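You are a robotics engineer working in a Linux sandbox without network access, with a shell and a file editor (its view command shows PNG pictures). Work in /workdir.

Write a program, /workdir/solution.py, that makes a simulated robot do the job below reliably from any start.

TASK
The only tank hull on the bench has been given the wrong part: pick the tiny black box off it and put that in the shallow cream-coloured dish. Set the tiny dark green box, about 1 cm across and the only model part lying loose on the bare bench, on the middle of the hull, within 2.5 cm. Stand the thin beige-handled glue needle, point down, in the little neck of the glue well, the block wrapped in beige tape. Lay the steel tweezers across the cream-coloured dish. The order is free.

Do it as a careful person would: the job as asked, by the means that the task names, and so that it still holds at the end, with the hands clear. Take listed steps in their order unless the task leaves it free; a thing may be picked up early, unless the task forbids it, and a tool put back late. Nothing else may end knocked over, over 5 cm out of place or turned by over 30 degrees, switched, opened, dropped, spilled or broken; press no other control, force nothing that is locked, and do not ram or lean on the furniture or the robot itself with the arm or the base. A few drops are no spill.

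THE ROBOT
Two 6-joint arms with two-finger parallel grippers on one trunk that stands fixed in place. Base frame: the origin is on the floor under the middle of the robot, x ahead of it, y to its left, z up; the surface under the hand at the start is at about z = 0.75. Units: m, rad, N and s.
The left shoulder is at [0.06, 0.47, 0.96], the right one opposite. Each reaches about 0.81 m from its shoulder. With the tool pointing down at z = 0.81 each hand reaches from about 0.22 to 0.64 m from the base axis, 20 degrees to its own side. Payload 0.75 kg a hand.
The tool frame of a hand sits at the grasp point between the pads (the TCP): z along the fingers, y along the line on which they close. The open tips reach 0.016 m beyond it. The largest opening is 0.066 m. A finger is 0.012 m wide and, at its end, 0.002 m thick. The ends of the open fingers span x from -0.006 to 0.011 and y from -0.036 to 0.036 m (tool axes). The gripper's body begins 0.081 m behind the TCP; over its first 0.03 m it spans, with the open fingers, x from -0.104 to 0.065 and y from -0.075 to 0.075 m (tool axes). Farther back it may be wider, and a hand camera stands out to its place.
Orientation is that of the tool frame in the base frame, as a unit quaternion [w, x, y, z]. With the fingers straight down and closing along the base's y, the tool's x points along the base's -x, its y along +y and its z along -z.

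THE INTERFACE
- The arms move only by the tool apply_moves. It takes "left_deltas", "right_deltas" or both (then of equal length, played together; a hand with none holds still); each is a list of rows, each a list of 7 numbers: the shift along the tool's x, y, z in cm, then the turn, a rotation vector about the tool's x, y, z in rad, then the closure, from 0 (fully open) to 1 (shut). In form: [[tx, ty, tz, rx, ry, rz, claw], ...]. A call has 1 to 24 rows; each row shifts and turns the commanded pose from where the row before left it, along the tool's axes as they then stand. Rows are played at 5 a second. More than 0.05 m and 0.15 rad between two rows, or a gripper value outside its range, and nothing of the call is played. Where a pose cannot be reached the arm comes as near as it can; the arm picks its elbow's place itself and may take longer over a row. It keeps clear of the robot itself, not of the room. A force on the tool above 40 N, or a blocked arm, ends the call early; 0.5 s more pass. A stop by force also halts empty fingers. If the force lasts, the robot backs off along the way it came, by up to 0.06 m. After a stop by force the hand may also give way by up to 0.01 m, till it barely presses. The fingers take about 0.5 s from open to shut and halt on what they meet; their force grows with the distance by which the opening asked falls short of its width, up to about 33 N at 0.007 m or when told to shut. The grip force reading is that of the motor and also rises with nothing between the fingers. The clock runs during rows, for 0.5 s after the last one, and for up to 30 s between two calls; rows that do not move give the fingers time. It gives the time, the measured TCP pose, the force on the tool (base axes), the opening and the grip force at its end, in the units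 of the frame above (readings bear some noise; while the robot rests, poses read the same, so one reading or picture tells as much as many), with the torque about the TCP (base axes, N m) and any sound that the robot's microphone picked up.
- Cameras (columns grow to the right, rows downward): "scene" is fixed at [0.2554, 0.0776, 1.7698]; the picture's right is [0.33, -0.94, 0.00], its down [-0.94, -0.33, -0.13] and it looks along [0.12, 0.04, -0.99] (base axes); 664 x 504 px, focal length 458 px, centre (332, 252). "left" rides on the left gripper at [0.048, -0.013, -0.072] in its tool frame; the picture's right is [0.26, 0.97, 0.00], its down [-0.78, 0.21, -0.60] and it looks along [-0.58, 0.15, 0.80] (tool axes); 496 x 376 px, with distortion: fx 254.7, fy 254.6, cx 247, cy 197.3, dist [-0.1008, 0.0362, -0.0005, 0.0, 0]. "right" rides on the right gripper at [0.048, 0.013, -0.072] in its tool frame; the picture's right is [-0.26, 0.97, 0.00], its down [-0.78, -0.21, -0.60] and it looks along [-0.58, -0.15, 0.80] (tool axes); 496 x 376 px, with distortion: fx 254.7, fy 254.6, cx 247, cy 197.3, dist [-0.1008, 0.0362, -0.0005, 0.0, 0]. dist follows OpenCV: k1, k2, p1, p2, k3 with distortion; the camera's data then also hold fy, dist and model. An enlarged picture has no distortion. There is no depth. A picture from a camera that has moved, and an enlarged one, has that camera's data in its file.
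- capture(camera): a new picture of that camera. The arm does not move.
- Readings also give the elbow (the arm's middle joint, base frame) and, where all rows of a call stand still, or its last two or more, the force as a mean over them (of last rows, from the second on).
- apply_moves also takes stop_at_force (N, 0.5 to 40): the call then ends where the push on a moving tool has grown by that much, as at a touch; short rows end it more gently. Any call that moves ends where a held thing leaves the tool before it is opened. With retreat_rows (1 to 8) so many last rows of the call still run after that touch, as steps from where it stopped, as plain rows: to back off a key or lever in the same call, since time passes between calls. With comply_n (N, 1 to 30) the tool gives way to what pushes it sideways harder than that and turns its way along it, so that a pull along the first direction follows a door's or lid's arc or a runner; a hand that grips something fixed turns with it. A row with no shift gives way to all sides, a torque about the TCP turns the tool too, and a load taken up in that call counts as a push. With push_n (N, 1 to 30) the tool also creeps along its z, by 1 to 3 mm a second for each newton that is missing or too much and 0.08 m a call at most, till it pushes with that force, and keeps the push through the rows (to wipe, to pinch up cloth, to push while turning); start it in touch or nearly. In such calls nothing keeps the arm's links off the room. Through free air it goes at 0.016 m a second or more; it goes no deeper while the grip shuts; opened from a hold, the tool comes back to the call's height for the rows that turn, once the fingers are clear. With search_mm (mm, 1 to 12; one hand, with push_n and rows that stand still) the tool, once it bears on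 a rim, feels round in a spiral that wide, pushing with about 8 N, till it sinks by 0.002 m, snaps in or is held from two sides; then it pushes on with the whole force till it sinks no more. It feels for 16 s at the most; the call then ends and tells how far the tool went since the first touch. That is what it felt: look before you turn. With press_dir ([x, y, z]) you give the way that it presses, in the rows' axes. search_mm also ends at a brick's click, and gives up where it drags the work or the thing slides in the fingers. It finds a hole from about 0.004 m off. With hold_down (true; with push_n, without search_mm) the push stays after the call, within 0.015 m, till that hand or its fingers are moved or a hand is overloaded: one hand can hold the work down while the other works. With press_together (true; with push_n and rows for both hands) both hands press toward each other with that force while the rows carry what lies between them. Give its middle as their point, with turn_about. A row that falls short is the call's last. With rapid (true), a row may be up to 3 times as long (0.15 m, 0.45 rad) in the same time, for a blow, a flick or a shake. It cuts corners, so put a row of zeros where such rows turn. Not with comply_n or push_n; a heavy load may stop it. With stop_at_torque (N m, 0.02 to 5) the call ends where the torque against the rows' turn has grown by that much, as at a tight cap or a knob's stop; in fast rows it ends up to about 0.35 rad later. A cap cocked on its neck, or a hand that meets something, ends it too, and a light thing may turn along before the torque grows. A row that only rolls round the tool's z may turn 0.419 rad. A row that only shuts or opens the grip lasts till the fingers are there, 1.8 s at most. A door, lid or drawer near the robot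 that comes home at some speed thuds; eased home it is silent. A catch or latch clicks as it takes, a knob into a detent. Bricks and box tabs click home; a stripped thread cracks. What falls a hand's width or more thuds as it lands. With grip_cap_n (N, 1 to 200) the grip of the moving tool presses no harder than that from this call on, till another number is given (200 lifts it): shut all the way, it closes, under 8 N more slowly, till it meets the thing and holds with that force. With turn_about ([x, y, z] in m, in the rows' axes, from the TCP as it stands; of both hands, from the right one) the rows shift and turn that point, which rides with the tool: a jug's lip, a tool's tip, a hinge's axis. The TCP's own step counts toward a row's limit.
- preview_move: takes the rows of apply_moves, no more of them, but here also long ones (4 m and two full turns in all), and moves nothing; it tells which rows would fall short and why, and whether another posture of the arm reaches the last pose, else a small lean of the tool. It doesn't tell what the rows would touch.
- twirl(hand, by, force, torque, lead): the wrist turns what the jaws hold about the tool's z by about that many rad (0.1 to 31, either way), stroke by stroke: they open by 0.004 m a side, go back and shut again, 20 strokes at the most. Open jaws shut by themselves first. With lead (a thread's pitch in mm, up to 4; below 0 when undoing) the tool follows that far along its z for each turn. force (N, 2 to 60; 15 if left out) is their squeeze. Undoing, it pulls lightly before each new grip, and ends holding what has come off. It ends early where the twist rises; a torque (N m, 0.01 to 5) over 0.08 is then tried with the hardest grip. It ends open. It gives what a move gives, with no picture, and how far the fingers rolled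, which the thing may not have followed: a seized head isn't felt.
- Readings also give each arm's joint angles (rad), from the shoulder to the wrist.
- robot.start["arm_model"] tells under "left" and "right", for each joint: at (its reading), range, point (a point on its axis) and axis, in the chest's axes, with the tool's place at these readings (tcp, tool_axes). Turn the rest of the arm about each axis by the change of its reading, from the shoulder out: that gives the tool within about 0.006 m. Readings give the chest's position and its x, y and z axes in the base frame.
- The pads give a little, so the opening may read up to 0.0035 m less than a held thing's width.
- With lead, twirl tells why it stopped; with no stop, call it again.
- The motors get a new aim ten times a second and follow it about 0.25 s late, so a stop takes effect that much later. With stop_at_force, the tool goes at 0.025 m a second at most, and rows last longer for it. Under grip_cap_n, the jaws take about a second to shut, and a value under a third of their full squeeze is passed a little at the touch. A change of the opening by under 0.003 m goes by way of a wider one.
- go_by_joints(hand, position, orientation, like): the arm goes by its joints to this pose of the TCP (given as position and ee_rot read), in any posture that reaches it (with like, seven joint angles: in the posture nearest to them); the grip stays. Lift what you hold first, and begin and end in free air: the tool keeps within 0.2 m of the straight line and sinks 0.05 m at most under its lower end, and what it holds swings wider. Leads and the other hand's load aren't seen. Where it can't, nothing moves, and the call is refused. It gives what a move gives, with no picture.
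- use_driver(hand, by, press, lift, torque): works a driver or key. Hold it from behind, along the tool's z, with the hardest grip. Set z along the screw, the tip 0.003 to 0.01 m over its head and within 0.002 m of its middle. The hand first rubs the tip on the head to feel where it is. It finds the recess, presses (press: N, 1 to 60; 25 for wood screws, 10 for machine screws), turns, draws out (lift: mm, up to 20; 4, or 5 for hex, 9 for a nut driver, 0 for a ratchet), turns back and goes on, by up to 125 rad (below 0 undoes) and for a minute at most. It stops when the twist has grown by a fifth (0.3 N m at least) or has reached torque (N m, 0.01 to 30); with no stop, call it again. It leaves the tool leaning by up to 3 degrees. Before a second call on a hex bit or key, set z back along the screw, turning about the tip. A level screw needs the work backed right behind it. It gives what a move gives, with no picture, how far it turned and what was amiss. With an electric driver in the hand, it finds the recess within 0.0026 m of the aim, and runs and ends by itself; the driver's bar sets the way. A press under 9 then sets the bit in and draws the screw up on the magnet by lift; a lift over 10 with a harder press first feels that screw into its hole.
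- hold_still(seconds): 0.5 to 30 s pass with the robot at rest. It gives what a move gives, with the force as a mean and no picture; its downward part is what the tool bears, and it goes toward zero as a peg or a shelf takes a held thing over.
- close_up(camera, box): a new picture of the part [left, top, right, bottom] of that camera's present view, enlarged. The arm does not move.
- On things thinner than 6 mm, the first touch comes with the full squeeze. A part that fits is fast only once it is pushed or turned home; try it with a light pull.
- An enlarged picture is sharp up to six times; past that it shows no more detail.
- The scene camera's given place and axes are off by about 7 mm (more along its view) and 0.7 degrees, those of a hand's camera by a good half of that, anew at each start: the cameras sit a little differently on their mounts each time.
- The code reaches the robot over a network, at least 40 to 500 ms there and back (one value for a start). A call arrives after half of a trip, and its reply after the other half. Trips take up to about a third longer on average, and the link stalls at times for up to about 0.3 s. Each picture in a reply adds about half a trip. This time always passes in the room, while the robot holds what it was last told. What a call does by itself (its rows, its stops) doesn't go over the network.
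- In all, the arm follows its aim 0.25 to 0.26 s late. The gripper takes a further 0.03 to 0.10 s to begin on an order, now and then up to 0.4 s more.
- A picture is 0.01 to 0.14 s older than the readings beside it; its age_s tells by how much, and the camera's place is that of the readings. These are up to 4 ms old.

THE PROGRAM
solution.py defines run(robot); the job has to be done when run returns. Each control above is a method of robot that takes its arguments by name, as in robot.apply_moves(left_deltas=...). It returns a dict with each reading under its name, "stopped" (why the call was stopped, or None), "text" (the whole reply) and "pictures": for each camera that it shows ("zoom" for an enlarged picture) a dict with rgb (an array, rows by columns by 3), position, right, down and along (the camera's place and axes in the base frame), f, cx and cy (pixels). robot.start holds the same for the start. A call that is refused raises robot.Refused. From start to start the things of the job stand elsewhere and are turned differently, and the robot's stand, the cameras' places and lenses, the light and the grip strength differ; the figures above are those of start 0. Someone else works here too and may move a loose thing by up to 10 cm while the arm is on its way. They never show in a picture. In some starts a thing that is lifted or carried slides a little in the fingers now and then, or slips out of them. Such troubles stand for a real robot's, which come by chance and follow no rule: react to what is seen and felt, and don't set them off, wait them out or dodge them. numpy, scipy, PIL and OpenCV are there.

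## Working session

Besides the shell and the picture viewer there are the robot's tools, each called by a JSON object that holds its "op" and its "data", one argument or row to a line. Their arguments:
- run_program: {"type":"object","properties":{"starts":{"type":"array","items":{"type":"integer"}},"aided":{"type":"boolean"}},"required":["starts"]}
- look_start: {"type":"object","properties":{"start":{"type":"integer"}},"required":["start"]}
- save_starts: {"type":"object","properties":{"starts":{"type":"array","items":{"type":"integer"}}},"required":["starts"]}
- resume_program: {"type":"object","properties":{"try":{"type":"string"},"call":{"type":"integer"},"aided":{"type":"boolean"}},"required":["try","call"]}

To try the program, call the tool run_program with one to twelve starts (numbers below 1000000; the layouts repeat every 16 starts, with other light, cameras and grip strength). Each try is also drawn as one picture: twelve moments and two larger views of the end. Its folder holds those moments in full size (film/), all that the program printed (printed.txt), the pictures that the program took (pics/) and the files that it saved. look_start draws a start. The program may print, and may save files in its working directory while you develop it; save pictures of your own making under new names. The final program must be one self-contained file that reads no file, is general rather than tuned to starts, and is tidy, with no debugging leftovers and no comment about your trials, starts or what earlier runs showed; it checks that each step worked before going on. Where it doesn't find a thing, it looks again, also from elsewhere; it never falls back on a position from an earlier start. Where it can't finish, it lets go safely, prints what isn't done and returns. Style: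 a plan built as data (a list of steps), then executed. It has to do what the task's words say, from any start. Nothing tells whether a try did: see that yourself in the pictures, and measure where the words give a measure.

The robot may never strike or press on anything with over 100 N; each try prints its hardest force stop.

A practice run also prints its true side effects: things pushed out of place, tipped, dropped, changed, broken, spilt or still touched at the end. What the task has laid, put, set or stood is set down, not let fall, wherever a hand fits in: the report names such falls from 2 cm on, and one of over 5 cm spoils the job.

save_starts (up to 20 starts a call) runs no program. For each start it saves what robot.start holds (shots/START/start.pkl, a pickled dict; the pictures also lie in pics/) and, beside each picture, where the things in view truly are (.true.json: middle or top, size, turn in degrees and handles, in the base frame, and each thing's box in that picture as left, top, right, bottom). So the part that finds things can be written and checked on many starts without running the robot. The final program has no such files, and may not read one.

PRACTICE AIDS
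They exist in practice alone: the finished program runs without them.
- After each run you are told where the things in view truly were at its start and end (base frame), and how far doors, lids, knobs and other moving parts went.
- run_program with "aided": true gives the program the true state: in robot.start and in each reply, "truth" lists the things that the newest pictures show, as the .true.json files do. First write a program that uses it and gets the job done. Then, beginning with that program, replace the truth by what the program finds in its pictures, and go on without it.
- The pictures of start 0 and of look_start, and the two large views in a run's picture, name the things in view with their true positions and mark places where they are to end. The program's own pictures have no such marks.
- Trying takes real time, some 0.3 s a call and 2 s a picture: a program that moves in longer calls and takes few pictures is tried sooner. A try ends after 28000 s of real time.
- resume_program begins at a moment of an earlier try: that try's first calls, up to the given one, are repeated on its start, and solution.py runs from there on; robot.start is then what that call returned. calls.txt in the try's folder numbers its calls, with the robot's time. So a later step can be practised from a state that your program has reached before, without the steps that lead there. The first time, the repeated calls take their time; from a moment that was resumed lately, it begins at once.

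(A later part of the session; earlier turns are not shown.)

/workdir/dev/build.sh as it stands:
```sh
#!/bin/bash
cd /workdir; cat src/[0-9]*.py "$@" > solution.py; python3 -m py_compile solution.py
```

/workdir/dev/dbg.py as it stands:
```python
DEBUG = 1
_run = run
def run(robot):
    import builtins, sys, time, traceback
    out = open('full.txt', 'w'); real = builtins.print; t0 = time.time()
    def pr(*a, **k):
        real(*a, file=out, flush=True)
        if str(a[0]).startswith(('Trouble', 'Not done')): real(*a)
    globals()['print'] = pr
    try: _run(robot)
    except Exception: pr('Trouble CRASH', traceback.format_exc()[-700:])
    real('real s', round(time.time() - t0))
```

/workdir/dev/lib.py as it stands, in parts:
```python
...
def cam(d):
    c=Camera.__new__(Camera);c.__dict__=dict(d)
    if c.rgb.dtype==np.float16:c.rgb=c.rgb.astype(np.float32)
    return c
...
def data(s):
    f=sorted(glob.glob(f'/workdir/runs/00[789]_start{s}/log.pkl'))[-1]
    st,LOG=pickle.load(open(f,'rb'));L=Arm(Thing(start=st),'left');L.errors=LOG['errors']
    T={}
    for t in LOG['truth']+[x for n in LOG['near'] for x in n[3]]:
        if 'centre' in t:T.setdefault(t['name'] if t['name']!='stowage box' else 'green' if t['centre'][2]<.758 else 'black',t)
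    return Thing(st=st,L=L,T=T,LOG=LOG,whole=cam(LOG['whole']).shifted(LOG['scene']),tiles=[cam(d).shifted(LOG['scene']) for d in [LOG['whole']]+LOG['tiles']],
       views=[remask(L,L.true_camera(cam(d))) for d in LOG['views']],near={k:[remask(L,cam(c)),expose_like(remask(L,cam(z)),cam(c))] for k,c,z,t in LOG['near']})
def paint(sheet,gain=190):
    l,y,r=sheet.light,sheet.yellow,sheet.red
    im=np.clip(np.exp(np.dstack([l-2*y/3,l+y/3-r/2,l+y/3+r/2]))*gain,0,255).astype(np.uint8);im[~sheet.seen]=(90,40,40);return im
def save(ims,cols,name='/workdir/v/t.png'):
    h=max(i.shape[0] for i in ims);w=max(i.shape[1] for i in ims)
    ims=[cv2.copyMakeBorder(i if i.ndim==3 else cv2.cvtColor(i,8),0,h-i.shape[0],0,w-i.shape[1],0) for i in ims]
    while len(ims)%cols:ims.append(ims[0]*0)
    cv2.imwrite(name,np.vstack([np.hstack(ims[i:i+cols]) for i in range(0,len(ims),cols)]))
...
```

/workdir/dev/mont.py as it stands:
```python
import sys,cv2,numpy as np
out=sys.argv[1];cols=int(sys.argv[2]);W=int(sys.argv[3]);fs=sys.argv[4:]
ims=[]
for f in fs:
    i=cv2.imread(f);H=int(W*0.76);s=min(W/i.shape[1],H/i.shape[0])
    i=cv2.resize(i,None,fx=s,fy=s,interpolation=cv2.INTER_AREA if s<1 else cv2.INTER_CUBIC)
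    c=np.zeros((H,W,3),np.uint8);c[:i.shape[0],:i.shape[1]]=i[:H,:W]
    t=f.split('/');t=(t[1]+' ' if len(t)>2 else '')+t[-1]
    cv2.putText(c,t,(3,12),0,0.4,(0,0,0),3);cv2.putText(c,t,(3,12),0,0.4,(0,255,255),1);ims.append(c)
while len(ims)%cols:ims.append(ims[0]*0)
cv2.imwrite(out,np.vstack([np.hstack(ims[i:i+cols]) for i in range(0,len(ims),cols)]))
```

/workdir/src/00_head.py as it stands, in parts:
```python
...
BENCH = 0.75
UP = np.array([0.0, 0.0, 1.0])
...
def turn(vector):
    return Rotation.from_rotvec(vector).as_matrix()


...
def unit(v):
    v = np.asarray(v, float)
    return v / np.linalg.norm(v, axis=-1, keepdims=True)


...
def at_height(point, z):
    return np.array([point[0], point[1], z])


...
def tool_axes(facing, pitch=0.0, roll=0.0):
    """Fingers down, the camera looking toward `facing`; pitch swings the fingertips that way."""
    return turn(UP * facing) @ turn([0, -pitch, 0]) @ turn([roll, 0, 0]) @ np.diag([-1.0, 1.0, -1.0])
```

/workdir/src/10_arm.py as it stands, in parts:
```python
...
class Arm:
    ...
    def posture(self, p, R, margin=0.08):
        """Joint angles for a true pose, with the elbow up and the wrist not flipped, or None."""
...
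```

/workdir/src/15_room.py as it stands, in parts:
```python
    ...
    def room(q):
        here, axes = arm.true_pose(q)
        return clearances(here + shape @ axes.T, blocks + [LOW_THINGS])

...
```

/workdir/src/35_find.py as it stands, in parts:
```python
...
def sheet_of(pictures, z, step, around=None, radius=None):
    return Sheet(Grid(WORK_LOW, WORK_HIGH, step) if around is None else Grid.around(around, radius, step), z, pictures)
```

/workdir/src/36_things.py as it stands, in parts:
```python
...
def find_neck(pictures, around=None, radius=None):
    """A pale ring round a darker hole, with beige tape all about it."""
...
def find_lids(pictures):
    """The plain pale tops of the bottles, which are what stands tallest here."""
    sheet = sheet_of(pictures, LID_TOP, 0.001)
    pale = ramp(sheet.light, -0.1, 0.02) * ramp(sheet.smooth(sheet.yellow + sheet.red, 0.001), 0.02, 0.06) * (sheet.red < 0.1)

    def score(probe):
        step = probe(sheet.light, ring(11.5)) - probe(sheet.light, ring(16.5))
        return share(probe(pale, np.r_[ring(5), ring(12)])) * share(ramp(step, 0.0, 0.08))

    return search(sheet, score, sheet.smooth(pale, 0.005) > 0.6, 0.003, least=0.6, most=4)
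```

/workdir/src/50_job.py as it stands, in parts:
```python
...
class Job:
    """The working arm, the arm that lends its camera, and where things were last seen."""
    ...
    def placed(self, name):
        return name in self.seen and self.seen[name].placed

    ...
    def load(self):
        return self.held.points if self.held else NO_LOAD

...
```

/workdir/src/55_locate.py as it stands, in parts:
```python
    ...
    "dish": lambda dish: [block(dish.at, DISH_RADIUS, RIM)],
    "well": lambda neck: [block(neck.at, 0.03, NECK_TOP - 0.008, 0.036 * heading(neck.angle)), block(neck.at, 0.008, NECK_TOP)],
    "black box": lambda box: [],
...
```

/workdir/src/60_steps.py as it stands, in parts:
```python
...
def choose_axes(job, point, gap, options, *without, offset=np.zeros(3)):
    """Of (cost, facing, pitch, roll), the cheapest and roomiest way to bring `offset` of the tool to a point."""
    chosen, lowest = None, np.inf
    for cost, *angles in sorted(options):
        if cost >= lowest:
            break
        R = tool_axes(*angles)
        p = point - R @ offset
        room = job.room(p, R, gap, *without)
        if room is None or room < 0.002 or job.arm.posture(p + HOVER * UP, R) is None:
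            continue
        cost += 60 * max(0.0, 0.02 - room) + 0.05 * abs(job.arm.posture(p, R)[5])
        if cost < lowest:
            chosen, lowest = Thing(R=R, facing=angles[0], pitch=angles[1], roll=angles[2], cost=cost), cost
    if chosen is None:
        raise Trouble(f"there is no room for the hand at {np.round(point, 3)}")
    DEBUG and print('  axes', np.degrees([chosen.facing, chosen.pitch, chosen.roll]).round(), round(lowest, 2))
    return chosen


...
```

```bash
cd /workdir/dev; export OMP_NUM_THREADS=1 OPENBLAS_NUM_THREADS=1; cat > an15.py <<'E'
from lib import *
for s in(0,13,6):
    D=data(s);job=Job(Thing(start=D.st));job.arm.errors=D.L.errors;job.map=1;job.lids,job.seen=pickle.load(open(f'/tmp/seen{s}.pkl','rb'));n=job.seen['needle']
    if s==0:print(job.arm.chain.limits.T)
    print(s,np.degrees(D.L.errors[:6]))
    for pitch in(-30,-20,-10,0):
      for roll in(0,-10):
        R=tool_axes(n.angle+np.pi,np.radians(pitch),np.radians(roll));p=at_height(n.at,BENCH)
        print(pitch,roll,job.arm.posture(p,R,-1),job.arm.posture(p+.025*UP,R,-1)[4].round(2),job.room(p,R,.015))
E
python an15.py
```

```text
[[-3.05 -1.82  0.03 -3.05 -1.83 -3.05]
 [ 3.05  1.22  3.11  3.05  2.2   3.05]]
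0 [ 0.7  -0.    0.09 -1.8  -1.14  1.48]
-30 0 [ 1.05  0.95  1.16 -0.22  1.53 -0.46] 1.57 0.0011672955930063234
-30 -10 [ 0.99  1.02  1.02 -0.09  1.66 -0.53] 1.7 0.000760130558012044
-20 0 [ 1.01  0.82  1.35 -0.16  1.3  -0.49] 1.34 0.009195279426385674
-20 -10 [ 0.95  0.89  1.23 -0.02  1.43 -0.59] 1.48 0.009133476771294894
-10 0 [ 0.97  0.71  1.53 -0.08  1.07 -0.55] 1.12 0.0167397960708813
-10 -10 [ 0.91  0.78  1.41  0.07  1.22 -0.68] 1.27 0.016593233274249025
0 0 [ 0.93  0.63  1.68  0.03  0.85 -0.66] 0.91 0.02451601653508815
0 -10 [ 0.86  0.69  1.57  0.19  1.02 -0.82] 1.08 0.024562178159617382
13 [ 0.16 -0.14  0.38 -1.19 -0.01 -0.64]
-30 0 [ 1.06  0.94  1.17 -0.22  1.5  -0.42] 1.54 -0.02119006116977415
-30 -10 [ 1.    1.01  1.04 -0.1   1.63 -0.48] 1.67 -0.020671441834446053
-20 0 [ 1.03  0.81  1.36 -0.16  1.27 -0.44] 1.32 -0.020933059878362213
-20 -10 [ 0.96  0.88  1.24 -0.03  1.4  -0.54] 1.45 -0.020765873010401528
-10 0 [ 0.99  0.71  1.53 -0.09  1.05 -0.5 ] 1.1 -0.02111985826781742
-10 -10 [ 0.92  0.77  1.42  0.06  1.19 -0.63] 1.24 -0.02199263124491906
0 0 [ 0.94  0.62  1.69  0.02  0.83 -0.61] 0.88 -0.0040000000000000036
0 -10 [ 0.88  0.69  1.58  0.18  0.99 -0.77] 1.05 -0.008141076747422083
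6 [ 0.05 -0.4   0.61  0.97  0.22 -1.59]
-30 0 [ 1.08  0.94  1.17 -0.26  1.49 -0.4 ] 1.54 0.0011672955930063234
-30 -10 [ 1.02  1.01  1.04 -0.13  1.62 -0.47] 1.66 -0.0006315828692786685
-20 0 [ 1.05  0.82  1.36 -0.2   1.26 -0.43] 1.31 0.009063342419731018
-20 -10 [ 0.98  0.88  1.24 -0.06  1.4  -0.52] 1.44 0.008215714453671388
-10 0 [ 1.01  0.71  1.54 -0.13  1.04 -0.49] 1.09 0.01644325721383191
-10 -10 [ 0.94  0.77  1.42  0.02  1.18 -0.62] 1.24 0.01692804663107029
0 0 [ 0.96  0.63  1.69 -0.02  0.82 -0.59] 0.88 0.024265959582700548
0 -10 [ 0.9   0.69  1.58  0.14  0.99 -0.76] 1.04 0.024161473436071373
```

```bash
cd /workdir/dev; export OMP_NUM_THREADS=1 OPENBLAS_NUM_THREADS=1; cat > an15.py <<'E'
from lib import *
for s in range(16):
    lids,seen=pickle.load(open(f'/tmp/seen{s}.pkl','rb'))
    print(s,[(l.at[:2].round(3).tolist(),round(l.score,2)) for l in lids],round(np.degrees(seen['well'].angle)),seen['needle'].at.round(3).tolist())
st,LOG=pickle.load(open('/workdir/runs/011_start0/log.pkl','rb'))
neck=LOG['seen']['well'].at
P=[cam(d) for d in LOG['pics'][2][1]];k=find_neck(P,neck,.025)
a,b=unit(k.at-P[0].p),unit(neck-P[0].p);P=[c.placed(c.p,turn(np.cross(a,b))@c.R) for c in P]
D=data(0);ims=[]
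for z in(.755,.762,.769,.776):
    A,B=(paint(sheet_of(x,z,.0004,neck,.075)) for x in(P,D.tiles));ims.append(np.dstack([A[...,1],A[...,1],B[...,1]]))
save(ims,4)
E
python an15.py
```

```text
0 [([0.503, 0.05], 1.0), ([0.473, -0.001], 1.0)] 95 [0.323, 0.114, 0.752]
1 [([0.51, 0.05], 1.0), ([0.481, -0.001], 1.0)] 95 [0.329, 0.113, 0.752]
2 [([0.516, 0.048], 1.0), ([0.49, -0.003], 1.0)] 85 [0.336, 0.112, 0.752]
3 [([0.513, 0.051], 1.0), ([0.483, -0.0], 1.0)] 95 [0.331, 0.114, 0.752]
4 [([0.464, -0.004], 1.0), ([0.492, 0.046], 1.0)] 95 [0.311, 0.111, 0.752]
5 [([0.504, 0.052], 1.0), ([0.477, 0.003], 1.0)] 95 [0.324, 0.117, 0.752]
6 [([0.496, 0.046], 1.0), ([0.464, -0.004], 1.0)] 90 [0.313, 0.112, 0.752]
7 [([0.506, 0.049], 1.0), ([0.475, -0.002], 1.0)] 90 [0.323, 0.112, 0.752]
8 [([0.501, 0.05], 1.0), ([0.476, 0.0], 1.0)] 95 [0.322, 0.114, 0.752]
9 [([0.47, -0.0], 1.0), ([0.496, 0.051], 1.0)] 5 [0.315, 0.114, 0.752]
10 [([0.502, 0.05], 1.0), ([0.472, 0.001], 1.0)] 95 [0.32, 0.115, 0.752]
11 [([0.501, 0.051], 1.0), ([0.476, 0.001], 1.0)] 95 [0.321, 0.114, 0.752]
12 [([0.506, 0.105], 1.0), ([0.48, 0.051], 1.0)] 95 [0.326, 0.167, 0.752]
13 [([0.503, 0.052], 1.0), ([0.473, 0.002], 1.0), ([0.357, -0.023], 0.6)] 95 [0.32, 0.115, 0.752]
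14 [([0.493, 0.048], 1.0), ([0.468, -0.005], 1.0)] 90 [0.313, 0.112, 0.752]
15 [([0.494, 0.049], 1.0), ([0.468, -0.001], 1.0)] 95 [0.314, 0.113, 0.752]
```

View /workdir/v/t.png

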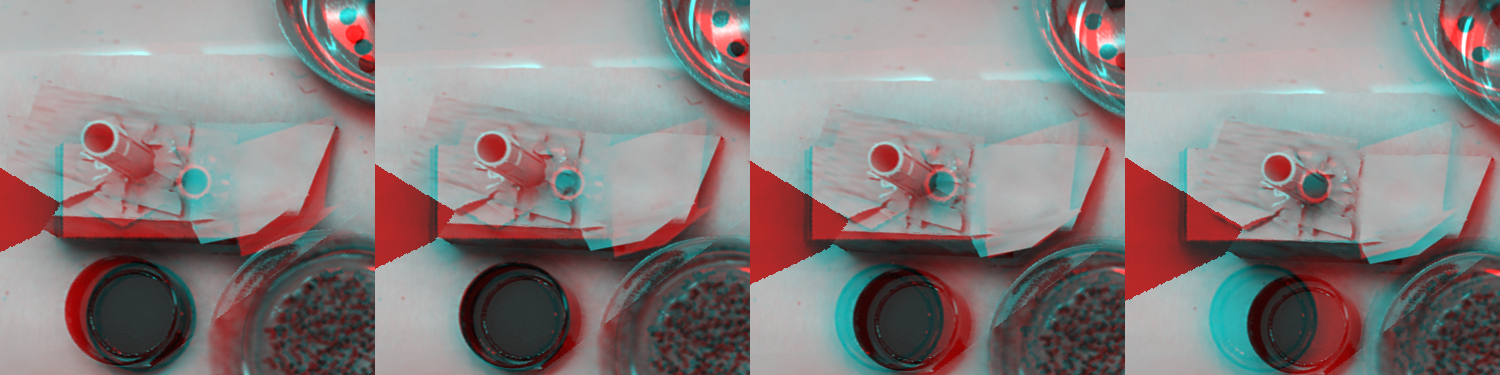

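```bash
cd /workdir; sed -i 's/block(neck.at, 0.03, NECK_TOP - 0.008, 0.036 \* heading(neck.angle))/block(neck.at, 0.026, WELL_TOP, 0.032 * heading(neck.angle))/' src/55_locate.py; sed -i 's/0.003, least=0.6, most=4)/0.003, least=0.8, most=4)/' src/36_things.py; sed -i 's/cost += 60 \* max(0.0, 0.02 - room)/cost += 80 * max(0.0, 0.015 - room)/' src/60_steps.py; dev/build.sh dev/dbg.py
```

```text
(no output)
```

{"op": "run_program", "data": {
  "starts": [0,2,8,13]
}}

```text
start 0: the program ran to its end; ended at 373 s after 209 calls; force stops 0; side effects: glue needle is still touched; picture: runs/012_start0/film.png
truly, at the start (base frame, m): glue needle middle [0.32, 0.136, 0.752], turned 0.0 degrees; taped glue well middle [0.327, 0.0, 0.769], turned -90.0 degrees; stowage box middle [0.43, 0.17, 0.765], turned -90.0 degrees; dish flaps top [0.495, 0.288, 0.751], turned 132.0 degrees; stowage box middle [0.388, 0.277, 0.751], turned -45.0 degrees; glue-stained reject hull middle [0.43, 0.17, 0.759], turned 0.0 degrees; steel tweezers middle [0.668, 0.197, 0.754], turned 152.0 degrees; taped flap dish middle [0.495, 0.288, 0.756], turned 132.0 degrees; lid middle [0.474, -0.002, 0.868], turned 70.0 degrees; lid middle [0.5, 0.05, 0.878], turned -134.0 degrees; glue bottle middle [0.474, -0.002, 0.811], turned 70.0 degrees; glue remover bottle middle [0.5, 0.05, 0.816], turned -134.0 degrees; hatch cover middle [0.383, -0.066, 0.752], turned -90.0 degrees; hatch cover middle [0.395, -0.06, 0.752], turned -50.0 degrees; black dipping cap middle [0.274, 0.023, 0.754], turned -90.0 degrees; hatch cover middle [0.404, -0.069, 0.755], turned -20.0 degrees
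truly, at the end (base frame, m): glue needle middle [0.294, -0.003, 0.822], turned 137.0 degrees; taped glue well middle [0.327, 0.0, 0.769], turned -90.0 degrees; dish flaps top [0.495, 0.287, 0.751], turned 132.0 degrees; stowage box middle [0.438, 0.163, 0.765], turned 90.0 degrees; glue-stained reject hull middle [0.44, 0.165, 0.759], turned 0.0 degrees; steel tweezers middle [0.483, 0.293, 0.767], turned 166.0 degrees; taped flap dish middle [0.495, 0.287, 0.756], turned 132.0 degrees; black dipping cap middle [0.274, 0.023, 0.754], turned -90.0 degrees; hook dish middle [0.261, -0.063, 0.757], turned -90.0 degrees; hatch cover middle [0.383, -0.066, 0.752], turned -90.0 degrees; hatch cover middle [0.395, -0.06, 0.752], turned -50.0 degrees; hatch cover middle [0.404, -0.069, 0.755], turned -20.0 degrees; spare wheel middle [0.405, -0.07, 0.753], turned -90.0 degrees; plate dish middle [0.33, -0.134, 0.757], turned -90.0 degrees; wheel dish middle [0.407, -0.079, 0.757], turned -90.0 degrees; spare wheel middle [0.423, -0.055, 0.753], turned -90.0 degrees
truly, parts that move: dial turns from 0 (shut) to 355 (open) degrees: 0 at the start, 0 to 0 on the way, 0 at the end; tweezer arm turns from 0 (shut) to 6 (open) degrees: -0 at the start, -0 to 6.1 on the way, -0 at the end
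Trouble: row 1 steps farther than a row can; nothing moved
Trouble: row 1 steps farther than a row can; nothing moved
Trouble: row 1 steps farther than a row can; nothing moved
Trouble: row 1 steps farther than a row can; nothing moved
Trouble: row 1 steps farther than a row can; nothing moved
Trouble: row 1 steps farther than a row can; nothing moved
Trouble: row 1 steps farther than a row can; nothing moved
Trouble: row 1 steps farther than a row can; nothing moved
Not done: stand the needle in the glue well
real s 740

start 2: the program ran to its end; ended at 426 s after 238 calls; force stops 0; side effects: none; picture: runs/012_start2/film.png
truly, at the start (base frame, m): glue needle middle [0.32, 0.136, 0.752], turned 0.0 degrees; taped glue well middle [0.366, 0.051, 0.769], turned 82.0 degrees; stowage box middle [0.43, 0.17, 0.765], turned -90.0 degrees; dish flaps top [0.397, 0.263, 0.751], turned -86.0 degrees; glue-stained reject hull middle [0.43, 0.17, 0.759], turned 0.0 degrees; steel tweezers middle [0.58, 0.132, 0.754], turned 153.0 degrees; taped flap dish middle [0.397, 0.263, 0.756], turned -86.0 degrees; lid middle [0.474, -0.002, 0.868], turned 70.0 degrees; lid middle [0.5, 0.05, 0.878], turned -134.0 degrees; glue bottle middle [0.474, -0.002, 0.811], turned 70.0 degrees; hatch cover middle [0.383, -0.066, 0.752], turned -90.0 degrees; hatch cover middle [0.395, -0.06, 0.752], turned -50.0 degrees; hatch cover middle [0.387, -0.082, 0.755], turned 110.0 degrees; hatch cover middle [0.404, -0.069, 0.755], turned -20.0 degrees; wheel dish middle [0.407, -0.079, 0.757], turned -90.0 degrees; hatch cover middle [0.396, -0.092, 0.755], turned -80.0 degrees
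truly, at the end (base frame, m): glue needle middle [0.369, 0.044, 0.788], turned -150.0 degrees; taped glue well middle [0.366, 0.051, 0.769], turned 82.0 degrees; dish flaps top [0.4, 0.264, 0.751], turned -86.0 degrees; stowage box middle [0.429, 0.167, 0.765], turned 90.0 degrees; glue-stained reject hull middle [0.432, 0.168, 0.759], turned 0.0 degrees; steel tweezers middle [0.4, 0.267, 0.767], turned 150.0 degrees; taped flap dish middle [0.4, 0.264, 0.756], turned -86.0 degrees; counting scale middle [0.31, -0.68, 0.759], turned -87.0 degrees; reject bin middle [0.555, -0.47, 0.813], turned -90.0 degrees; counting scale tare button middle [0.227, -0.739, 0.769], slid to -0.0 (shut 0.0, open 0.002); hatch dish middle [0.286, -0.221, 0.757], turned -90.0 degrees; masking tape middle [0.605, -0.32, 0.762], turned -90.0 degrees; plate dish middle [0.33, -0.134, 0.757], turned -90.0 degrees
truly, parts that move: dial turns from 0 (shut) to 355 (open) degrees: 0 at the start, 0 to 0 on the way, 0 at the end; tweezer arm turns from 0 (shut) to 6 (open) degrees: -0 at the start, -0 to 6.1 on the way, -0 at the end; counting scale tare button slides from 0 (shut) to 2 (open) mm: -0 at the start, -0 to -0 on the way, -0 at the end
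Trouble: the green box is not seen on the hull
Trouble: there is no room for the hand at [0.406 0.27  0.75 ]
Trouble: there is no room for the hand at [0.406 0.27  0.75 ]
Trouble: there is no room for the hand at [0.406 0.27  0.75 ]
Trouble: there is no room for the hand at [0.406 0.27  0.75 ]
Trouble: there is no room for the hand at [0.406 0.27  0.75 ]
Not done: stand the needle in the glue well
real s 876

start 8: the program ran to its end; ended at 491 s after 286 calls; force stops 0; side effects: none; picture: runs/012_start8/film.png
truly, at the start (base frame, m): glue needle middle [0.32, 0.136, 0.752], turned 0.0 degrees; taped glue well middle [0.327, 0.0, 0.769], turned -90.0 degrees; stowage box middle [0.43, 0.17, 0.765], turned -90.0 degrees; dish flaps top [0.634, 0.259, 0.751], turned 117.0 degrees; glue-stained reject hull middle [0.43, 0.17, 0.759], turned 0.0 degrees; steel tweezers middle [0.646, 0.118, 0.754], turned -125.0 degrees; taped flap dish middle [0.634, 0.259, 0.756], turned 117.0 degrees; lid middle [0.474, -0.002, 0.868], turned 70.0 degrees; lid middle [0.5, 0.05, 0.878], turned -134.0 degrees; glue bottle middle [0.474, -0.002, 0.811], turned 70.0 degrees; hatch cover middle [0.383, -0.066, 0.752], turned -90.0 degrees; hatch cover middle [0.387, -0.082, 0.755], turned 110.0 degrees; hatch cover middle [0.395, -0.06, 0.752], turned -50.0 degrees; hatch cover middle [0.404, -0.069, 0.755], turned -20.0 degrees; hatch cover middle [0.396, -0.092, 0.755], turned -80.0 degrees; wheel dish middle [0.407, -0.079, 0.757], turned -90.0 degrees
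truly, at the end (base frame, m): glue needle middle [0.322, 0.007, 0.788], turned 21.0 degrees; taped glue well middle [0.327, 0.0, 0.769], turned -90.0 degrees; stowage box middle [0.634, 0.284, 0.753], turned 165.0 degrees; dish flaps top [0.634, 0.259, 0.751], turned 117.0 degrees; stowage box middle [0.437, 0.166, 0.765], turned -90.0 degrees; glue-stained reject hull middle [0.435, 0.167, 0.759], turned 0.0 degrees; steel tweezers middle [0.64, 0.259, 0.766], turned 104.0 degrees; taped flap dish middle [0.634, 0.259, 0.756], turned 117.0 degrees; counting scale middle [0.31, -0.68, 0.759], turned -87.0 degrees; reject bin middle [0.555, -0.47, 0.813], turned -90.0 degrees; counting scale tare button middle [0.227, -0.739, 0.769], slid to -0.0 (shut 0.0, open 0.002); hatch dish middle [0.286, -0.221, 0.757], turned -90.0 degrees; masking tape middle [0.605, -0.32, 0.762], turned -90.0 degrees; dial middle [0.59, 0.71, 0.798], turned to 0.0 degrees (shut 0.0, open 355.0)
truly, parts that move: dial turns from 0 (shut) to 355 (open) degrees: 0 at the start, 0 to 0 on the way, 0 at the end; tweezer arm turns from 0 (shut) to 6 (open) degrees: -0 at the start, -0 to 6.1 on the way, -0 at the end; drying fan vanes turns from 0 (shut) to 180 (open) degrees: 0 at the start, 0 to 0 on the way, 0 at the end; counting scale tare button slides from 0 (shut) to 2 (open) mm: -0 at the start, -0 to -0 on the way, -0 at the end
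Trouble: the green box is not seen on the hull
Trouble: there is no room for the hand at [0.64 0.26 0.75]
Trouble: there is no room for the hand at [0.64 0.26 0.75]
Trouble: there is no room for the hand at [0.64  0.261 0.75 ]
Trouble: there is no room for the hand at [0.64  0.259 0.75 ]
Trouble: there is no room for the hand at [0.64 0.26 0.75]
Not done: stand the needle in the glue well
real s 1071

start 13: the program ran to its end; ended at 984 s after 544 calls; force stops 1, the hardest at 40 N; side effects: box was dropped, not set down; picture: runs/012_start13/film.png
truly, at the start (base frame, m): glue needle middle [0.32, 0.136, 0.752], turned 0.0 degrees; taped glue well middle [0.327, 0.0, 0.769], turned -90.0 degrees; stowage box middle [0.43, 0.17, 0.765], turned -90.0 degrees; dish flaps top [0.475, 0.38, 0.751], turned 21.0 degrees; stowage box middle [0.408, 0.292, 0.751], turned 131.0 degrees; glue-stained reject hull middle [0.43, 0.17, 0.759], turned 0.0 degrees; steel tweezers middle [0.631, 0.09, 0.754], turned -39.0 degrees; taped flap dish middle [0.475, 0.38, 0.756], turned 21.0 degrees; lid middle [0.474, -0.002, 0.868], turned 70.0 degrees; lid middle [0.5, 0.05, 0.878], turned -134.0 degrees; glue bottle middle [0.474, -0.002, 0.811], turned 70.0 degrees; mud flap middle [0.458, 0.384, 0.754], turned 119.0 degrees; mud flap middle [0.454, 0.373, 0.754], turned -59.0 degrees; hatch cover middle [0.383, -0.066, 0.752], turned -90.0 degrees; glue remover bottle middle [0.5, 0.05, 0.816], turned -134.0 degrees; hatch cover middle [0.387, -0.082, 0.755], turned 110.0 degrees
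truly, at the end (base frame, m): glue needle middle [0.322, 0.008, 0.789], turned 22.0 degrees; taped glue well middle [0.327, 0.0, 0.769], turned -90.0 degrees; dish flaps top [0.477, 0.38, 0.751], turned 21.0 degrees; glue-stained reject hull middle [0.436, 0.169, 0.759], turned 0.0 degrees; steel tweezers middle [0.476, 0.377, 0.766], turned -15.0 degrees; taped flap dish middle [0.477, 0.38, 0.756], turned 21.0 degrees; counting scale middle [0.31, -0.68, 0.759], turned -87.0 degrees; reject bin middle [0.555, -0.47, 0.813], turned -90.0 degrees; counting scale tare button middle [0.227, -0.739, 0.769], slid to -0.0 (shut 0.0, open 0.002); hatch dish middle [0.286, -0.22, 0.757], turned -90.0 degrees; masking tape middle [0.605, -0.32, 0.762], turned -90.0 degrees; plate dish middle [0.33, -0.133, 0.757], turned -90.0 degrees
truly, parts that move: dial turns from 0 (shut) to 355 (open) degrees: 0 at the start, 0 to 0 on the way, 0 at the end; tweezer arm turns from 0 (shut) to 6 (open) degrees: -0 at the start, -0 to 6.1 on the way, -0 at the end; counting scale tare button slides from 0 (shut) to 2 (open) mm: -0 at the start, -0 to -0 on the way, -0 at the end
Trouble: the left arm was stopped: stopped in row 1 (left hand): the force on the tool passed its limit at 40 N (the readings are from after the stop); the commanded pose is now the measured one
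Trouble: the green box is not to be seen
Trouble: the green box is not to be seen
Trouble: the green box is not to be seen
Trouble: the green box is not to be seen
Trouble: the green box is not to be seen
Trouble: there is no room for the hand at [0.468 0.381 0.75 ]
Trouble: there is no room for the hand at [0.468 0.38  0.75 ]
Trouble: there is no room for the hand at [0.468 0.38  0.75 ]
Trouble: there is no room for the hand at [0.468 0.381 0.75 ]
Trouble: there is no room for the hand at [0.468 0.381 0.75 ]
Not done: set the green box on the middle of the hull
Not done: stand the needle in the glue well
real s 1772
```

```bash
cd /workdir/runs; ls 012_start0 | head; grep -v "see hull\|see well\|see dish" 012_start0/full.txt | cut -c1-170 | head -70
```

```text
calls.txt
film
film.png
full.txt
pics
printed.txt
solution.py
cal 613 [ 0.8  0.   0.  -1.9 -1.2  1.5]
cal 226 [ 0.4  0.4 -0.5 -2.2  1.1  0.2]
  see black box ([0.4326, 0.1691, 0.763], -90, 0.1, False)
  see green box ([0.3914, 0.2759, 0.75], -45, 1.0, False)
  see tweezers ([0.6708, 0.1914, 0.753], 151, 1.0, False)
  see needle ([0.323, 0.1136, 0.752], 90, 0.93, False)
== black box 1 73.9
  axes [-90.   0.   0.] 0.05
  see black box ([0.4325, 0.17, 0.763], -90, 0.1, False)
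  axes [-90.   0.   0.] 0.05
  touch 0.004 [-1.9  1.5 -4.5] level 0.5
  gap 0.0043 13.6
  gap 0.0043 13.7
  axes [-15.   0.   0.] 0.0
  axes [-15.   0.   0.] 0.0
  touch 0.004 [-1.8 -0.2 -3.8] level -0.2
  gap 0.0043
  see black box ([0.5014, 0.3095, 0.7515], -15, 0.01, True)
  see black box None
  see green box ([0.3914, 0.2759, 0.75], -45, 1.0, False)
  see tweezers ([0.6708, 0.1914, 0.753], 151, 1.0, False)
  see needle ([0.323, 0.1136, 0.752], 90, 0.93, False)
== green box 1 155.7
  axes [-45.   0.   0.] 0.01
  see green box ([0.3907, 0.2771, 0.75], -45, 1.0, False)
  axes [-45.   0.   0.] 0.01
  touch 0.004 [-1.3 -0.2 -3.9] level -0.1
  gap 0.0043 13.7
  gap 0.0043 14.0
  axes [90.  0.  0.] 0.11
  axes [90.  0.  0.] 0.11
  touch 0.004 [-1.9  1.5 -4.3] level 0.3
  gap 0.0043
  see green box ([0.4412, 0.1622, 0.763], -90, 0.08, True)
  see black box None
  see green box None
  see tweezers ([0.6708, 0.1914, 0.753], 151, 1.0, False)
  see needle ([0.323, 0.1136, 0.752], 90, 0.93, False)
== tweezers 1 222.7
  axes [331.  25.   0.] 0.44
  see tweezers ([0.6779, 0.187, 0.753], 153, 0.96, False)
  axes [333.  30.   0.] 0.53
  touch 0.004 [-1.7  1.  -4. ] level 0.0
  gap 0.003 13.3
  gap 0.003 14.3
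  axes [-30.  30.   0.] 0.56
  axes [-15.  30.   0.] 0.56
  touch 0.004 [-1.5  0.6 -3.6] level -0.4
  gap 0.003
  see black box None
  see green box ([0.4405, 0.1627, 0.763], -90, 0.1, True)
  see tweezers ([0.4874, 0.289, 0.766], 167, 0.85, np.True_)
  see needle ([0.323, 0.1136, 0.752], 90, 0.93, False)
== needle 1 296.9
  axes [270. -22.   0.] 0.06
  see needle ([0.355, 0.1719, 0.752], 82, 0.53, False)
  axes [262. -18.   0.] 0.27
  see needle ([0.3584, 0.1808, 0.752], 82, 0.89, False)
  axes [262. -22.   8.] 0.42
  touch 0.004 [-0.1 -1.  -5.2] level 0.5
  gap 0.0034 14.6
  gap 0.0034 14.3
  axes [-45.  68.   0.] 0.02
  axes [-45.  68.   0.] 0.02
  axes [-45.  68.   0.] 0.02
  side 50 [-0.5 -1.1  0. ] 0.74 0.87
  side 115 [ 1.8 -1.9  0. ] 0.87 0.92
  needle [ 0.6 -0.4 -0.6] [ 0.038 -0.395  0.918] 0.5
Trouble: row 1 steps farther than a row can; nothing moved
Trouble: row 1 steps farther than a row can; nothing moved
```

```bash
cd /workdir/runs; grep -v "see hull\|see well\|see dish\|see needle\|see tweez" 012_start13/full.txt | cut -c1-420 | head -42; echo; tail -32 012_start13/full.txt | cut -c1-150 | grep -v "see "
```

```text
cal 613 [ 0.1 -0.3  0.5 -1.2 -0.1 -0.7]
cal 178 [ 0.3 -0.1  0.3 -1.5  0.3 -1.1]
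  see black box ([0.4294, 0.1721, 0.763], -90, 0.1, False)
  see green box ([0.4066, 0.2939, 0.75], -45, 1.0, False)
== black box 1 80.2
  axes [-90.   0.   0.] 0.04
  see black box ([0.4298, 0.1715, 0.763], -90, 0.1, False)
  axes [-90.   0.   0.] 0.04
  touch 0.002 [-1.   0.8 -3.5] level 1.5
  gap 0.0041 13.8
  gap 0.0041 13.5
  axes [-15.   0.   0.] 0.0
  axes [-15.   0.   0.] 0.0
  touch 0.004 [-1.2  0.5 -3.7] level -0.3
  gap 0.0041
  see black box ([0.4968, 0.3769, 0.7515], -14, 0.0, True)
  see black box None
  see green box ([0.4066, 0.2939, 0.75], -45, 1.0, False)
== green box 1 169.4
  axes [-45.   0.   0.] 0.02
  see green box ([0.4066, 0.2943, 0.75], -49, 1.0, False)
  axes [-49.   0.   0.] 0.02
  touch 0.004 [-1.5  1.4 -4.4] level 0.4
  STOP 0 3 t: 212.7
left_position: [0.4086, 0.2842, 0.7663]
left_ee_rot: [0.002, 0.398, 0.917, -0.01]
left_force: [-3.3, 0.9, 1.5]
left_mean force: [-2.69, -0.89, 20.08]
left_wrist_torque: [-0.07, -0.31, -0.04]
left_finger_gap: 0.0049
left_grasp_force: 0.8
left_joint angles: [0.48, 0.508, 0.0, 1.922, 0.028, 0.707, -0.361]
left_elbow: [0.2363, 0.379, 1.1892]
right_position: [0.3021, -0.4965, 1.02]
right_ee_ro
Trouble: the left arm was stopped: stopped in row 1 (left hand): the force on the tool passed its limit at 40 N (the readings are from after the stop); the commanded pose is now the measured one
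  see black box None
  see green box None
== green box 2 220.9
  see green box None
  see green box None
  see green box None

Trouble: there is no room for the hand at [0.468 0.38  0.75 ]
== needle 5 896.8
Trouble: there is no room for the hand at [0.468 0.381 0.75 ]
== needle 6 938.9
Trouble: there is no room for the hand at [0.468 0.381 0.75 ]
Done: put the black box in the dish
Not done: set the green box on the middle of the hull
Done: lay the tweezers across the dish
Not done: stand the needle in the glue well
```

```bash
cd /workdir/runs; grep -A22 "== needle 1" 012_start13/full.txt | cut -c1-150;  grep -A20 "== needle 1" 012_start2/full.txt | cut -c1-150; grep -A19 "== needle 1" 012_start8/full.txt | cut -c1-150; grep -h "touch\|^cal" 012_start{2,8}/full.txt;  grep -B3 -A8 "not seen on" 012_start2/full.txt
```

```text
== needle 1 671.3
  axes [270. -22.   0.] 0.06
  see needle ([0.3202, 0.1151, 0.752], 91, 0.98, False)
  axes [271. -22.   0.] 0.06
  touch 0.002 [ 0.1 -0.5 -4.3] level 2.3
  gap 0.0031 14.2
  gap 0.0031 14.1
  axes [-45.  68.   0.] 0.01
  axes [-45.  68.   0.] 0.02
  axes [-45.  68.   0.] 0.02
  side 50 [-1.2 -0.2  0. ] 0.75 0.77
  side 115 [-0.1 -0.9  0. ] 0.83 0.96
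  needle [-0.8 -2.  -1.8] [-0.05   0.033  0.998] 0.1
  side 115 [ 0.2 -1.2  0. ] 0.83 0.89
  side 50 [-0.8  0.7  0. ] 0.75 0.77
  needle [ 0.6 -0.   0.3] [ 0.05  -0.039 -0.998] 0.0
  tip [ 3.   0.8 -9.5]
  side 50 [-1.1 -0.1  0. ] 0.76 0.99
  side 115 [ 0.1 -0.9  0. ] 0.79 0.99
  needle [-4.7  3.8  1. ] [-0.058  0.078  0.995] 0.1
  see hull ([0.4309, 0.1707, 0.763], 1, 1.0, '')
  see dish ([0.474, 0.3823, 0.763], 0, 0.9, '')
  see well None
== needle 1 293.1
  axes [270.  -6.   8.] 0.53
  see needle ([0.3355, 0.1122, 0.752], 90, 0.99, False)
  axes [270.  -6.   8.] 0.47
  touch 0.004 [-0.5 -0.4 -3.7] level -1.0
  gap 0.0029 12.4
  gap 0.003 12.4
  axes [-45.  79.   0.] 1.59
  axes [-45.  79.   0.] 1.19
  side 50 [-2.9 -1.6  0. ] 0.62 0.77
  side 115 [-0.7 -5.3  0. ] 0.86 0.86
  needle [-2.2  0.7 -0.2] [ 0.011 -0.041  0.999] 0.2
  side 115 [-0.9 -5.3  0. ] 0.85 0.83
  side 50 [-2.9 -1.4  0. ] 0.62 0.72
  needle [ 0.7 -0.   1. ] [-0.018  0.027 -0.999] 0.3
  tip [ 0.3 -0.8 -8.4]
  side 50 [-3.2 -1.6  0. ] 0.66 0.95
  side 115 [-0.8 -5.6  0. ] 0.68 0.98
  needle [ 5.5 -3.8 -0.6] [ 0.068 -0.205  0.976] 0.2
  see hull ([0.45, 0.1661, 0.763], 0, 1.0, '')
  see dish ([0.4169, 0.2613, 0.763], 0, 0.96, '')
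== needle 1 309.6
  axes [270. -22.   0.] 0.06
  see needle ([0.3215, 0.1145, 0.752], 90, 0.97, False)
  axes [270. -22.   0.] 0.06
  touch 0.002 [-0.2  1.5 -3. ] level 1.0
  gap 0.0034 10.5
  gap 0.0033 9.9
  axes [-45.  68.   0.] 0.02
  axes [-45.  68.   0.] 0.02
  axes [-45.  68.   0.] 0.02
  side 50 [-1.2 -0.9  0. ] 0.72 0.85
  side 115 [ 0.8 -0.5  0. ] 0.81 0.89
  needle [ 2.1 -0.8 -0.3] [-0.017  0.008  1.   ] 0.2
  side 115 [ 0.6 -0.5  0. ] 0.78 0.9
  side 50 [-0.8 -0.7  0. ] 0.73 0.85
  needle [-0.4 -0.5  0.8] [ 0.003 -0.009 -1.   ] 0.2
  tip [  0.3   0.3 -10.5]
  side 50 [-0.9 -1.   0. ] 0.74 0.9
  side 115 [ 1.1 -0.3  0. ] 0.77 0.86
  needle [-7.2  1.6  0.7] [-0.046  0.093  0.995] 0.0
cal 590 [-0.3  0.1 -0.5  0.9 -3.9 -2.1]
cal 220 [-0.9 -0.6  0.9 -0.6 -1.2 -3.4]
  touch 0.004 [-1.   0.6 -4.1] level 0.1
  touch 0.004 [-1.  -0.2 -3.7] level -0.3
  touch 0.004 [ 0.7 -0.2 -3.7] level -0.3
  touch 0.004 [-1.4  0.7 -4.1] level 0.1
  touch 0.004 [-2.2  0.5 -5.8] level 0.1
  touch 0.004 [-2.   0.8 -3.6] level -0.4
  touch 0.004 [-0.5 -0.4 -3.7] level -1.0
cal 544 [ 0.3 -0.2  0.4 -0.9 -1.   1.2]
cal 217 [ 0.  -0.1  0.3  0.  -0.7  0.2]
  touch 0.002 [ 0.2 -1.3 -2.6] level 0.6
  touch 0.004 [-1.7 -0.4 -4. ] level 0.0
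  touch 0.004 [ 0.6 -0.2 -4. ] level -0.0
  touch 0.004 [-0.9  2.5 -4.2] level 0.2
  touch 0.004 [-2.3  0.5 -9.2] level 0.2
  touch 0.002 [-2.3  0.6 -5.9] level 3.9
  touch 0.002 [-0.2  1.5 -3. ] level 1.0
  touch 0.004 [-1.4  0.7 -4.1] level 0.1
  gap 0.0045
  see green box None
Trouble: the green box is not seen on the hull
  see hull ([0.45, 0.1663, 0.763], 0, 1.0, '')
  see dish ([0.4166, 0.2616, 0.763], 0, 0.97, '')
  see well ([0.3822, 0.0442, 0.789], 85, 0.89, '')
  see black box None
  see green box None
  see tweezers ([0.5966, 0.126, 0.753], 152, 0.98, False)
  see needle ([0.3365, 0.1121, 0.752], 90, 0.95, False)
== green box 2 210.8
```

View /workdir/runs/012_start13/film.png

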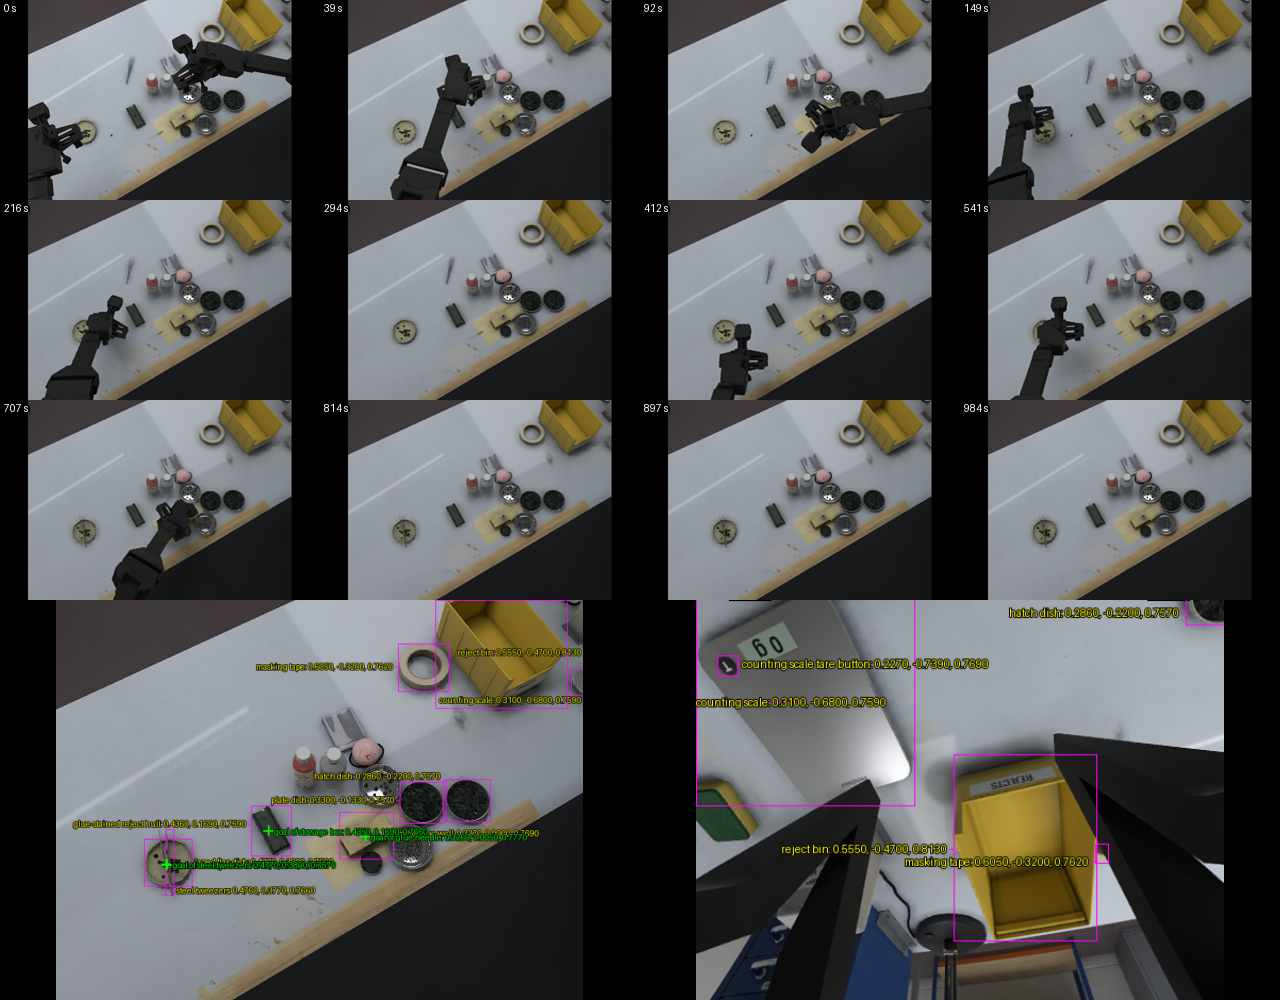

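```bash
cd /workdir/runs; grep -n " 20[5-9]\.[0-9] s\| 21[0-9]\.[0-9] s" 012_start13/calls.txt; ls 012_start13/film; ls 012_start13/pics/*.png | sed -n 55,75p | xargs -n1 basename | tr '\n' ' '; cat 012_start13/printed.txt | head -5 | cut -c1-200
```

```text
101:101 205.9 s apply_moves
102:102 207.6 s apply_moves
103:103 209.5 s apply_moves
104:104 211.1 s apply_moves
105:105 212.7 s apply_moves
106:106 214.1 s apply_moves
107:107 215.8 s apply_moves
00_0s.png
01_39s.png
02_92s.png
03_149s.png
04_216s.png
05_294s.png
06_412s.png
07_541s.png
08_707s.png
09_814s.png
10_897s.png
11_984s.png
111_zoom.png 112_zoom.png 116_left.png 117_zoom.png 130_scene.png 131_zoom.png 132_zoom.png 133_zoom.png 134_zoom.png 135_zoom.png 136_zoom.png 137_zoom.png 138_zoom.png 139_zoom.png 143_left.png 144_zoom.png 146_left.png 147_zoom.png 149_left.png 150_zoom.png 153_left.png Trouble: the left arm was stopped: stopped in row 1 (left hand): the force on the tool passed its limit at 40 N (the readings are from after the stop); the commanded pose is now the measured one
Trouble: the green box is not to be seen
Trouble: the green box is not to be seen
Trouble: the green box is not to be seen
Trouble: the green box is not to be seen
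```

```bash
cd /workdir; cat > solution.py <<'E'
def run(robot):
    def show(r):
        print(r['t'],r['left_position'],r['left_force'],r['left_finger_gap'],r['left_grasp_force'],(r['stopped'] or '')[:60])
    def box():
        robot.close_up(camera='left',box=[180,90,340,211])
        r=robot.capture(camera='left')
        print([(t['centre'],t['yaw'],t['tilt'],t['size']) for t in r['truth'] if t['name']=='stowage box'])
    show(robot.start);box()
    for gap in(.013,.009,.006):
        show(robot.apply_moves(left_deltas=[[0]*6+[1-gap/.066]]*3,grip_cap_n=12));box()
    show(robot.apply_moves(left_deltas=[[0]*6+[1]]*3,grip_cap_n=12));box()
E
```

```text
(no output)
```

{"op": "resume_program", "data": {
  "try": "012_start13",
  "call": 104,
  "aided": true
}}

```text
start 13: the program ran to its end; ended at 221 s after 14 calls; force stops 0; side effects: box is still touched; picture: runs/013_start13/film.png
truly, at the start (base frame, m): glue needle middle [0.32, 0.136, 0.752], turned 0.0 degrees; taped glue well middle [0.327, 0.0, 0.769], turned -90.0 degrees; stowage box middle [0.43, 0.17, 0.765], turned -90.0 degrees; dish flaps top [0.475, 0.38, 0.751], turned 21.0 degrees; stowage box middle [0.408, 0.292, 0.751], turned 131.0 degrees; glue-stained reject hull middle [0.43, 0.17, 0.759], turned 0.0 degrees; steel tweezers middle [0.631, 0.09, 0.754], turned -39.0 degrees; taped flap dish middle [0.475, 0.38, 0.756], turned 21.0 degrees; lid middle [0.474, -0.002, 0.868], turned 70.0 degrees; lid middle [0.5, 0.05, 0.878], turned -134.0 degrees; glue bottle middle [0.474, -0.002, 0.811], turned 70.0 degrees; mud flap middle [0.458, 0.384, 0.754], turned 119.0 degrees; mud flap middle [0.454, 0.373, 0.754], turned -59.0 degrees; hatch cover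 middle [0.383, -0.066, 0.752], turned -90.0 degrees; glue remover bottle middle [0.5, 0.05, 0.816], turned -134.0 degrees; hatch cover middle [0.387, -0.082, 0.755], turned 110.0 degrees
truly, at the end (base frame, m): glue needle middle [0.32, 0.136, 0.752], turned 0.0 degrees; taped glue well middle [0.327, 0.0, 0.769], turned -90.0 degrees; stowage box middle [0.498, 0.374, 0.753], turned -15.0 degrees; dish flaps top [0.476, 0.38, 0.751], turned 21.0 degrees; stowage box middle [0.405, 0.289, 0.751], turned 131.0 degrees; glue-stained reject hull middle [0.436, 0.169, 0.759], turned 0.0 degrees; steel tweezers middle [0.631, 0.09, 0.754], turned -39.0 degrees; taped flap dish middle [0.476, 0.38, 0.756], turned 21.0 degrees; mud flap middle [0.456, 0.371, 0.754], turned -59.0 degrees; mud flap middle [0.455, 0.373, 0.752], turned 153.0 degrees; mud flap middle [0.472, 0.364, 0.752], turned 57.0 degrees; mud flap middle [0.461, 0.382, 0.754], turned 119.0 degrees; mud flap middle [0.461, 0.384, 0.752], turned 52.0 degrees; mud flap middle [0.47, 0.378, 0.752], turned 52.0 degrees; mud flap middle [0.472, 0.378, 0.754], turned 51.0 degrees; mud flap middle [0.479, 0.375, 0.752], turned -129.0 degrees
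truly, parts that move: dial turns from 0 (shut) to 355 (open) degrees: 0 at the start, 0 to 0 on the way, 0 at the end; tweezer arm turns from 0 (shut) to 6 (open) degrees: -0 at the start, -0 to -0 on the way, -0 at the end
211.1 [0.4118, 0.287, 0.7663] [3.3, -0.2, 18.4] 0.0169 0.6 
[([0.498, 0.374, 0.753], -15.0, 0, [0.008, 0.005, 0.003]), ([0.408, 0.292, 0.751], 131.0, 0, [0.008, 0.005, 0.003])]
213.1 [0.4106, 0.2859, 0.7661] [-0.2, -1.0, 19.1] 0.0135 1.6 
[([0.498, 0.374, 0.753], -15.0, 0, [0.008, 0.005, 0.003]), ([0.408, 0.292, 0.751], 131.0, 0, [0.008, 0.005, 0.003])]
215.9 [0.4094, 0.2851, 0.7661] [-6.0, 0.4, 19.6] 0.0108 6.2 
[([0.498, 0.374, 0.753], -15.0, 0, [0.008, 0.005, 0.003]), ([0.407, 0.291, 0.751], 131.0, 0, [0.008, 0.005, 0.003])]
218.2 [0.4088, 0.2843, 0.766] [-5.4, -0.2, 19.2] 0.0063 3.9 
[([0.498, 0.374, 0.753], -15.0, 0, [0.008, 0.005, 0.003]), ([0.404, 0.289, 0.751], 131.0, 0, [0.008, 0.005, 0.003])]
220.5 [0.4091, 0.2844, 0.7661] [-3.7, -0.7, 17.0] 0.0043 13.7 
[([0.498, 0.374, 0.753], -15.0, 0, [0.008, 0.005, 0.003]), ([0.405, 0.289, 0.751], 131.0, 0, [0.008, 0.005, 0.003])]
```

```bash
cd /workdir; python - <<'E'
import glob,re
for s in(0,2,8):
    fs=sorted(glob.glob(f'runs/012_start{s}/pics/*.png'),key=lambda f:int(f.split('/')[-1].split('_')[0]))
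    print(s,' '.join(f.split('/')[-1][:-4] for f in fs if 'zoom' not in f and int(f.split('/')[-1].split('_')[0])>75))
E
```

```text
0 078_left 091_left 101_left 105_scene 118_left 130_left 141_left 146_scene 160_left 173_left 186_scene 200_left 203_left 217_right 221_right
2 080_left 090_left 094_scene 102_left 114_left 129_left 135_scene 143_left 146_left 151_scene 160_left 172_left 183_scene 192_left 205_right 208_right 213_right 217_right 223_right 226_right 232_scene 239_scene 246_scene 253_scene 260_scene 267_scene
8 078_left 089_left 101_left 106_scene 119_left 131_left 142_left 148_scene 162_left 177_left 191_scene 205_left 218_right 221_right 230_right 233_right 239_right 242_right 248_scene 260_scene 272_scene 284_scene 296_scene 308_scene
```

```bash
cd /workdir; python dev/mont.py v/u.png 4 480 runs/012_start0/pics/{141_left,142_zoom}.png runs/012_start2/pics/{129_left,130_zoom}.png runs/012_start8/pics/{142_left,143_zoom}.png runs/012_start0/pics/{218_zoom,222_zoom}.png runs/012_start8/pics/{219,222,240,243}_zoom.png
```

```text
(no output)
```

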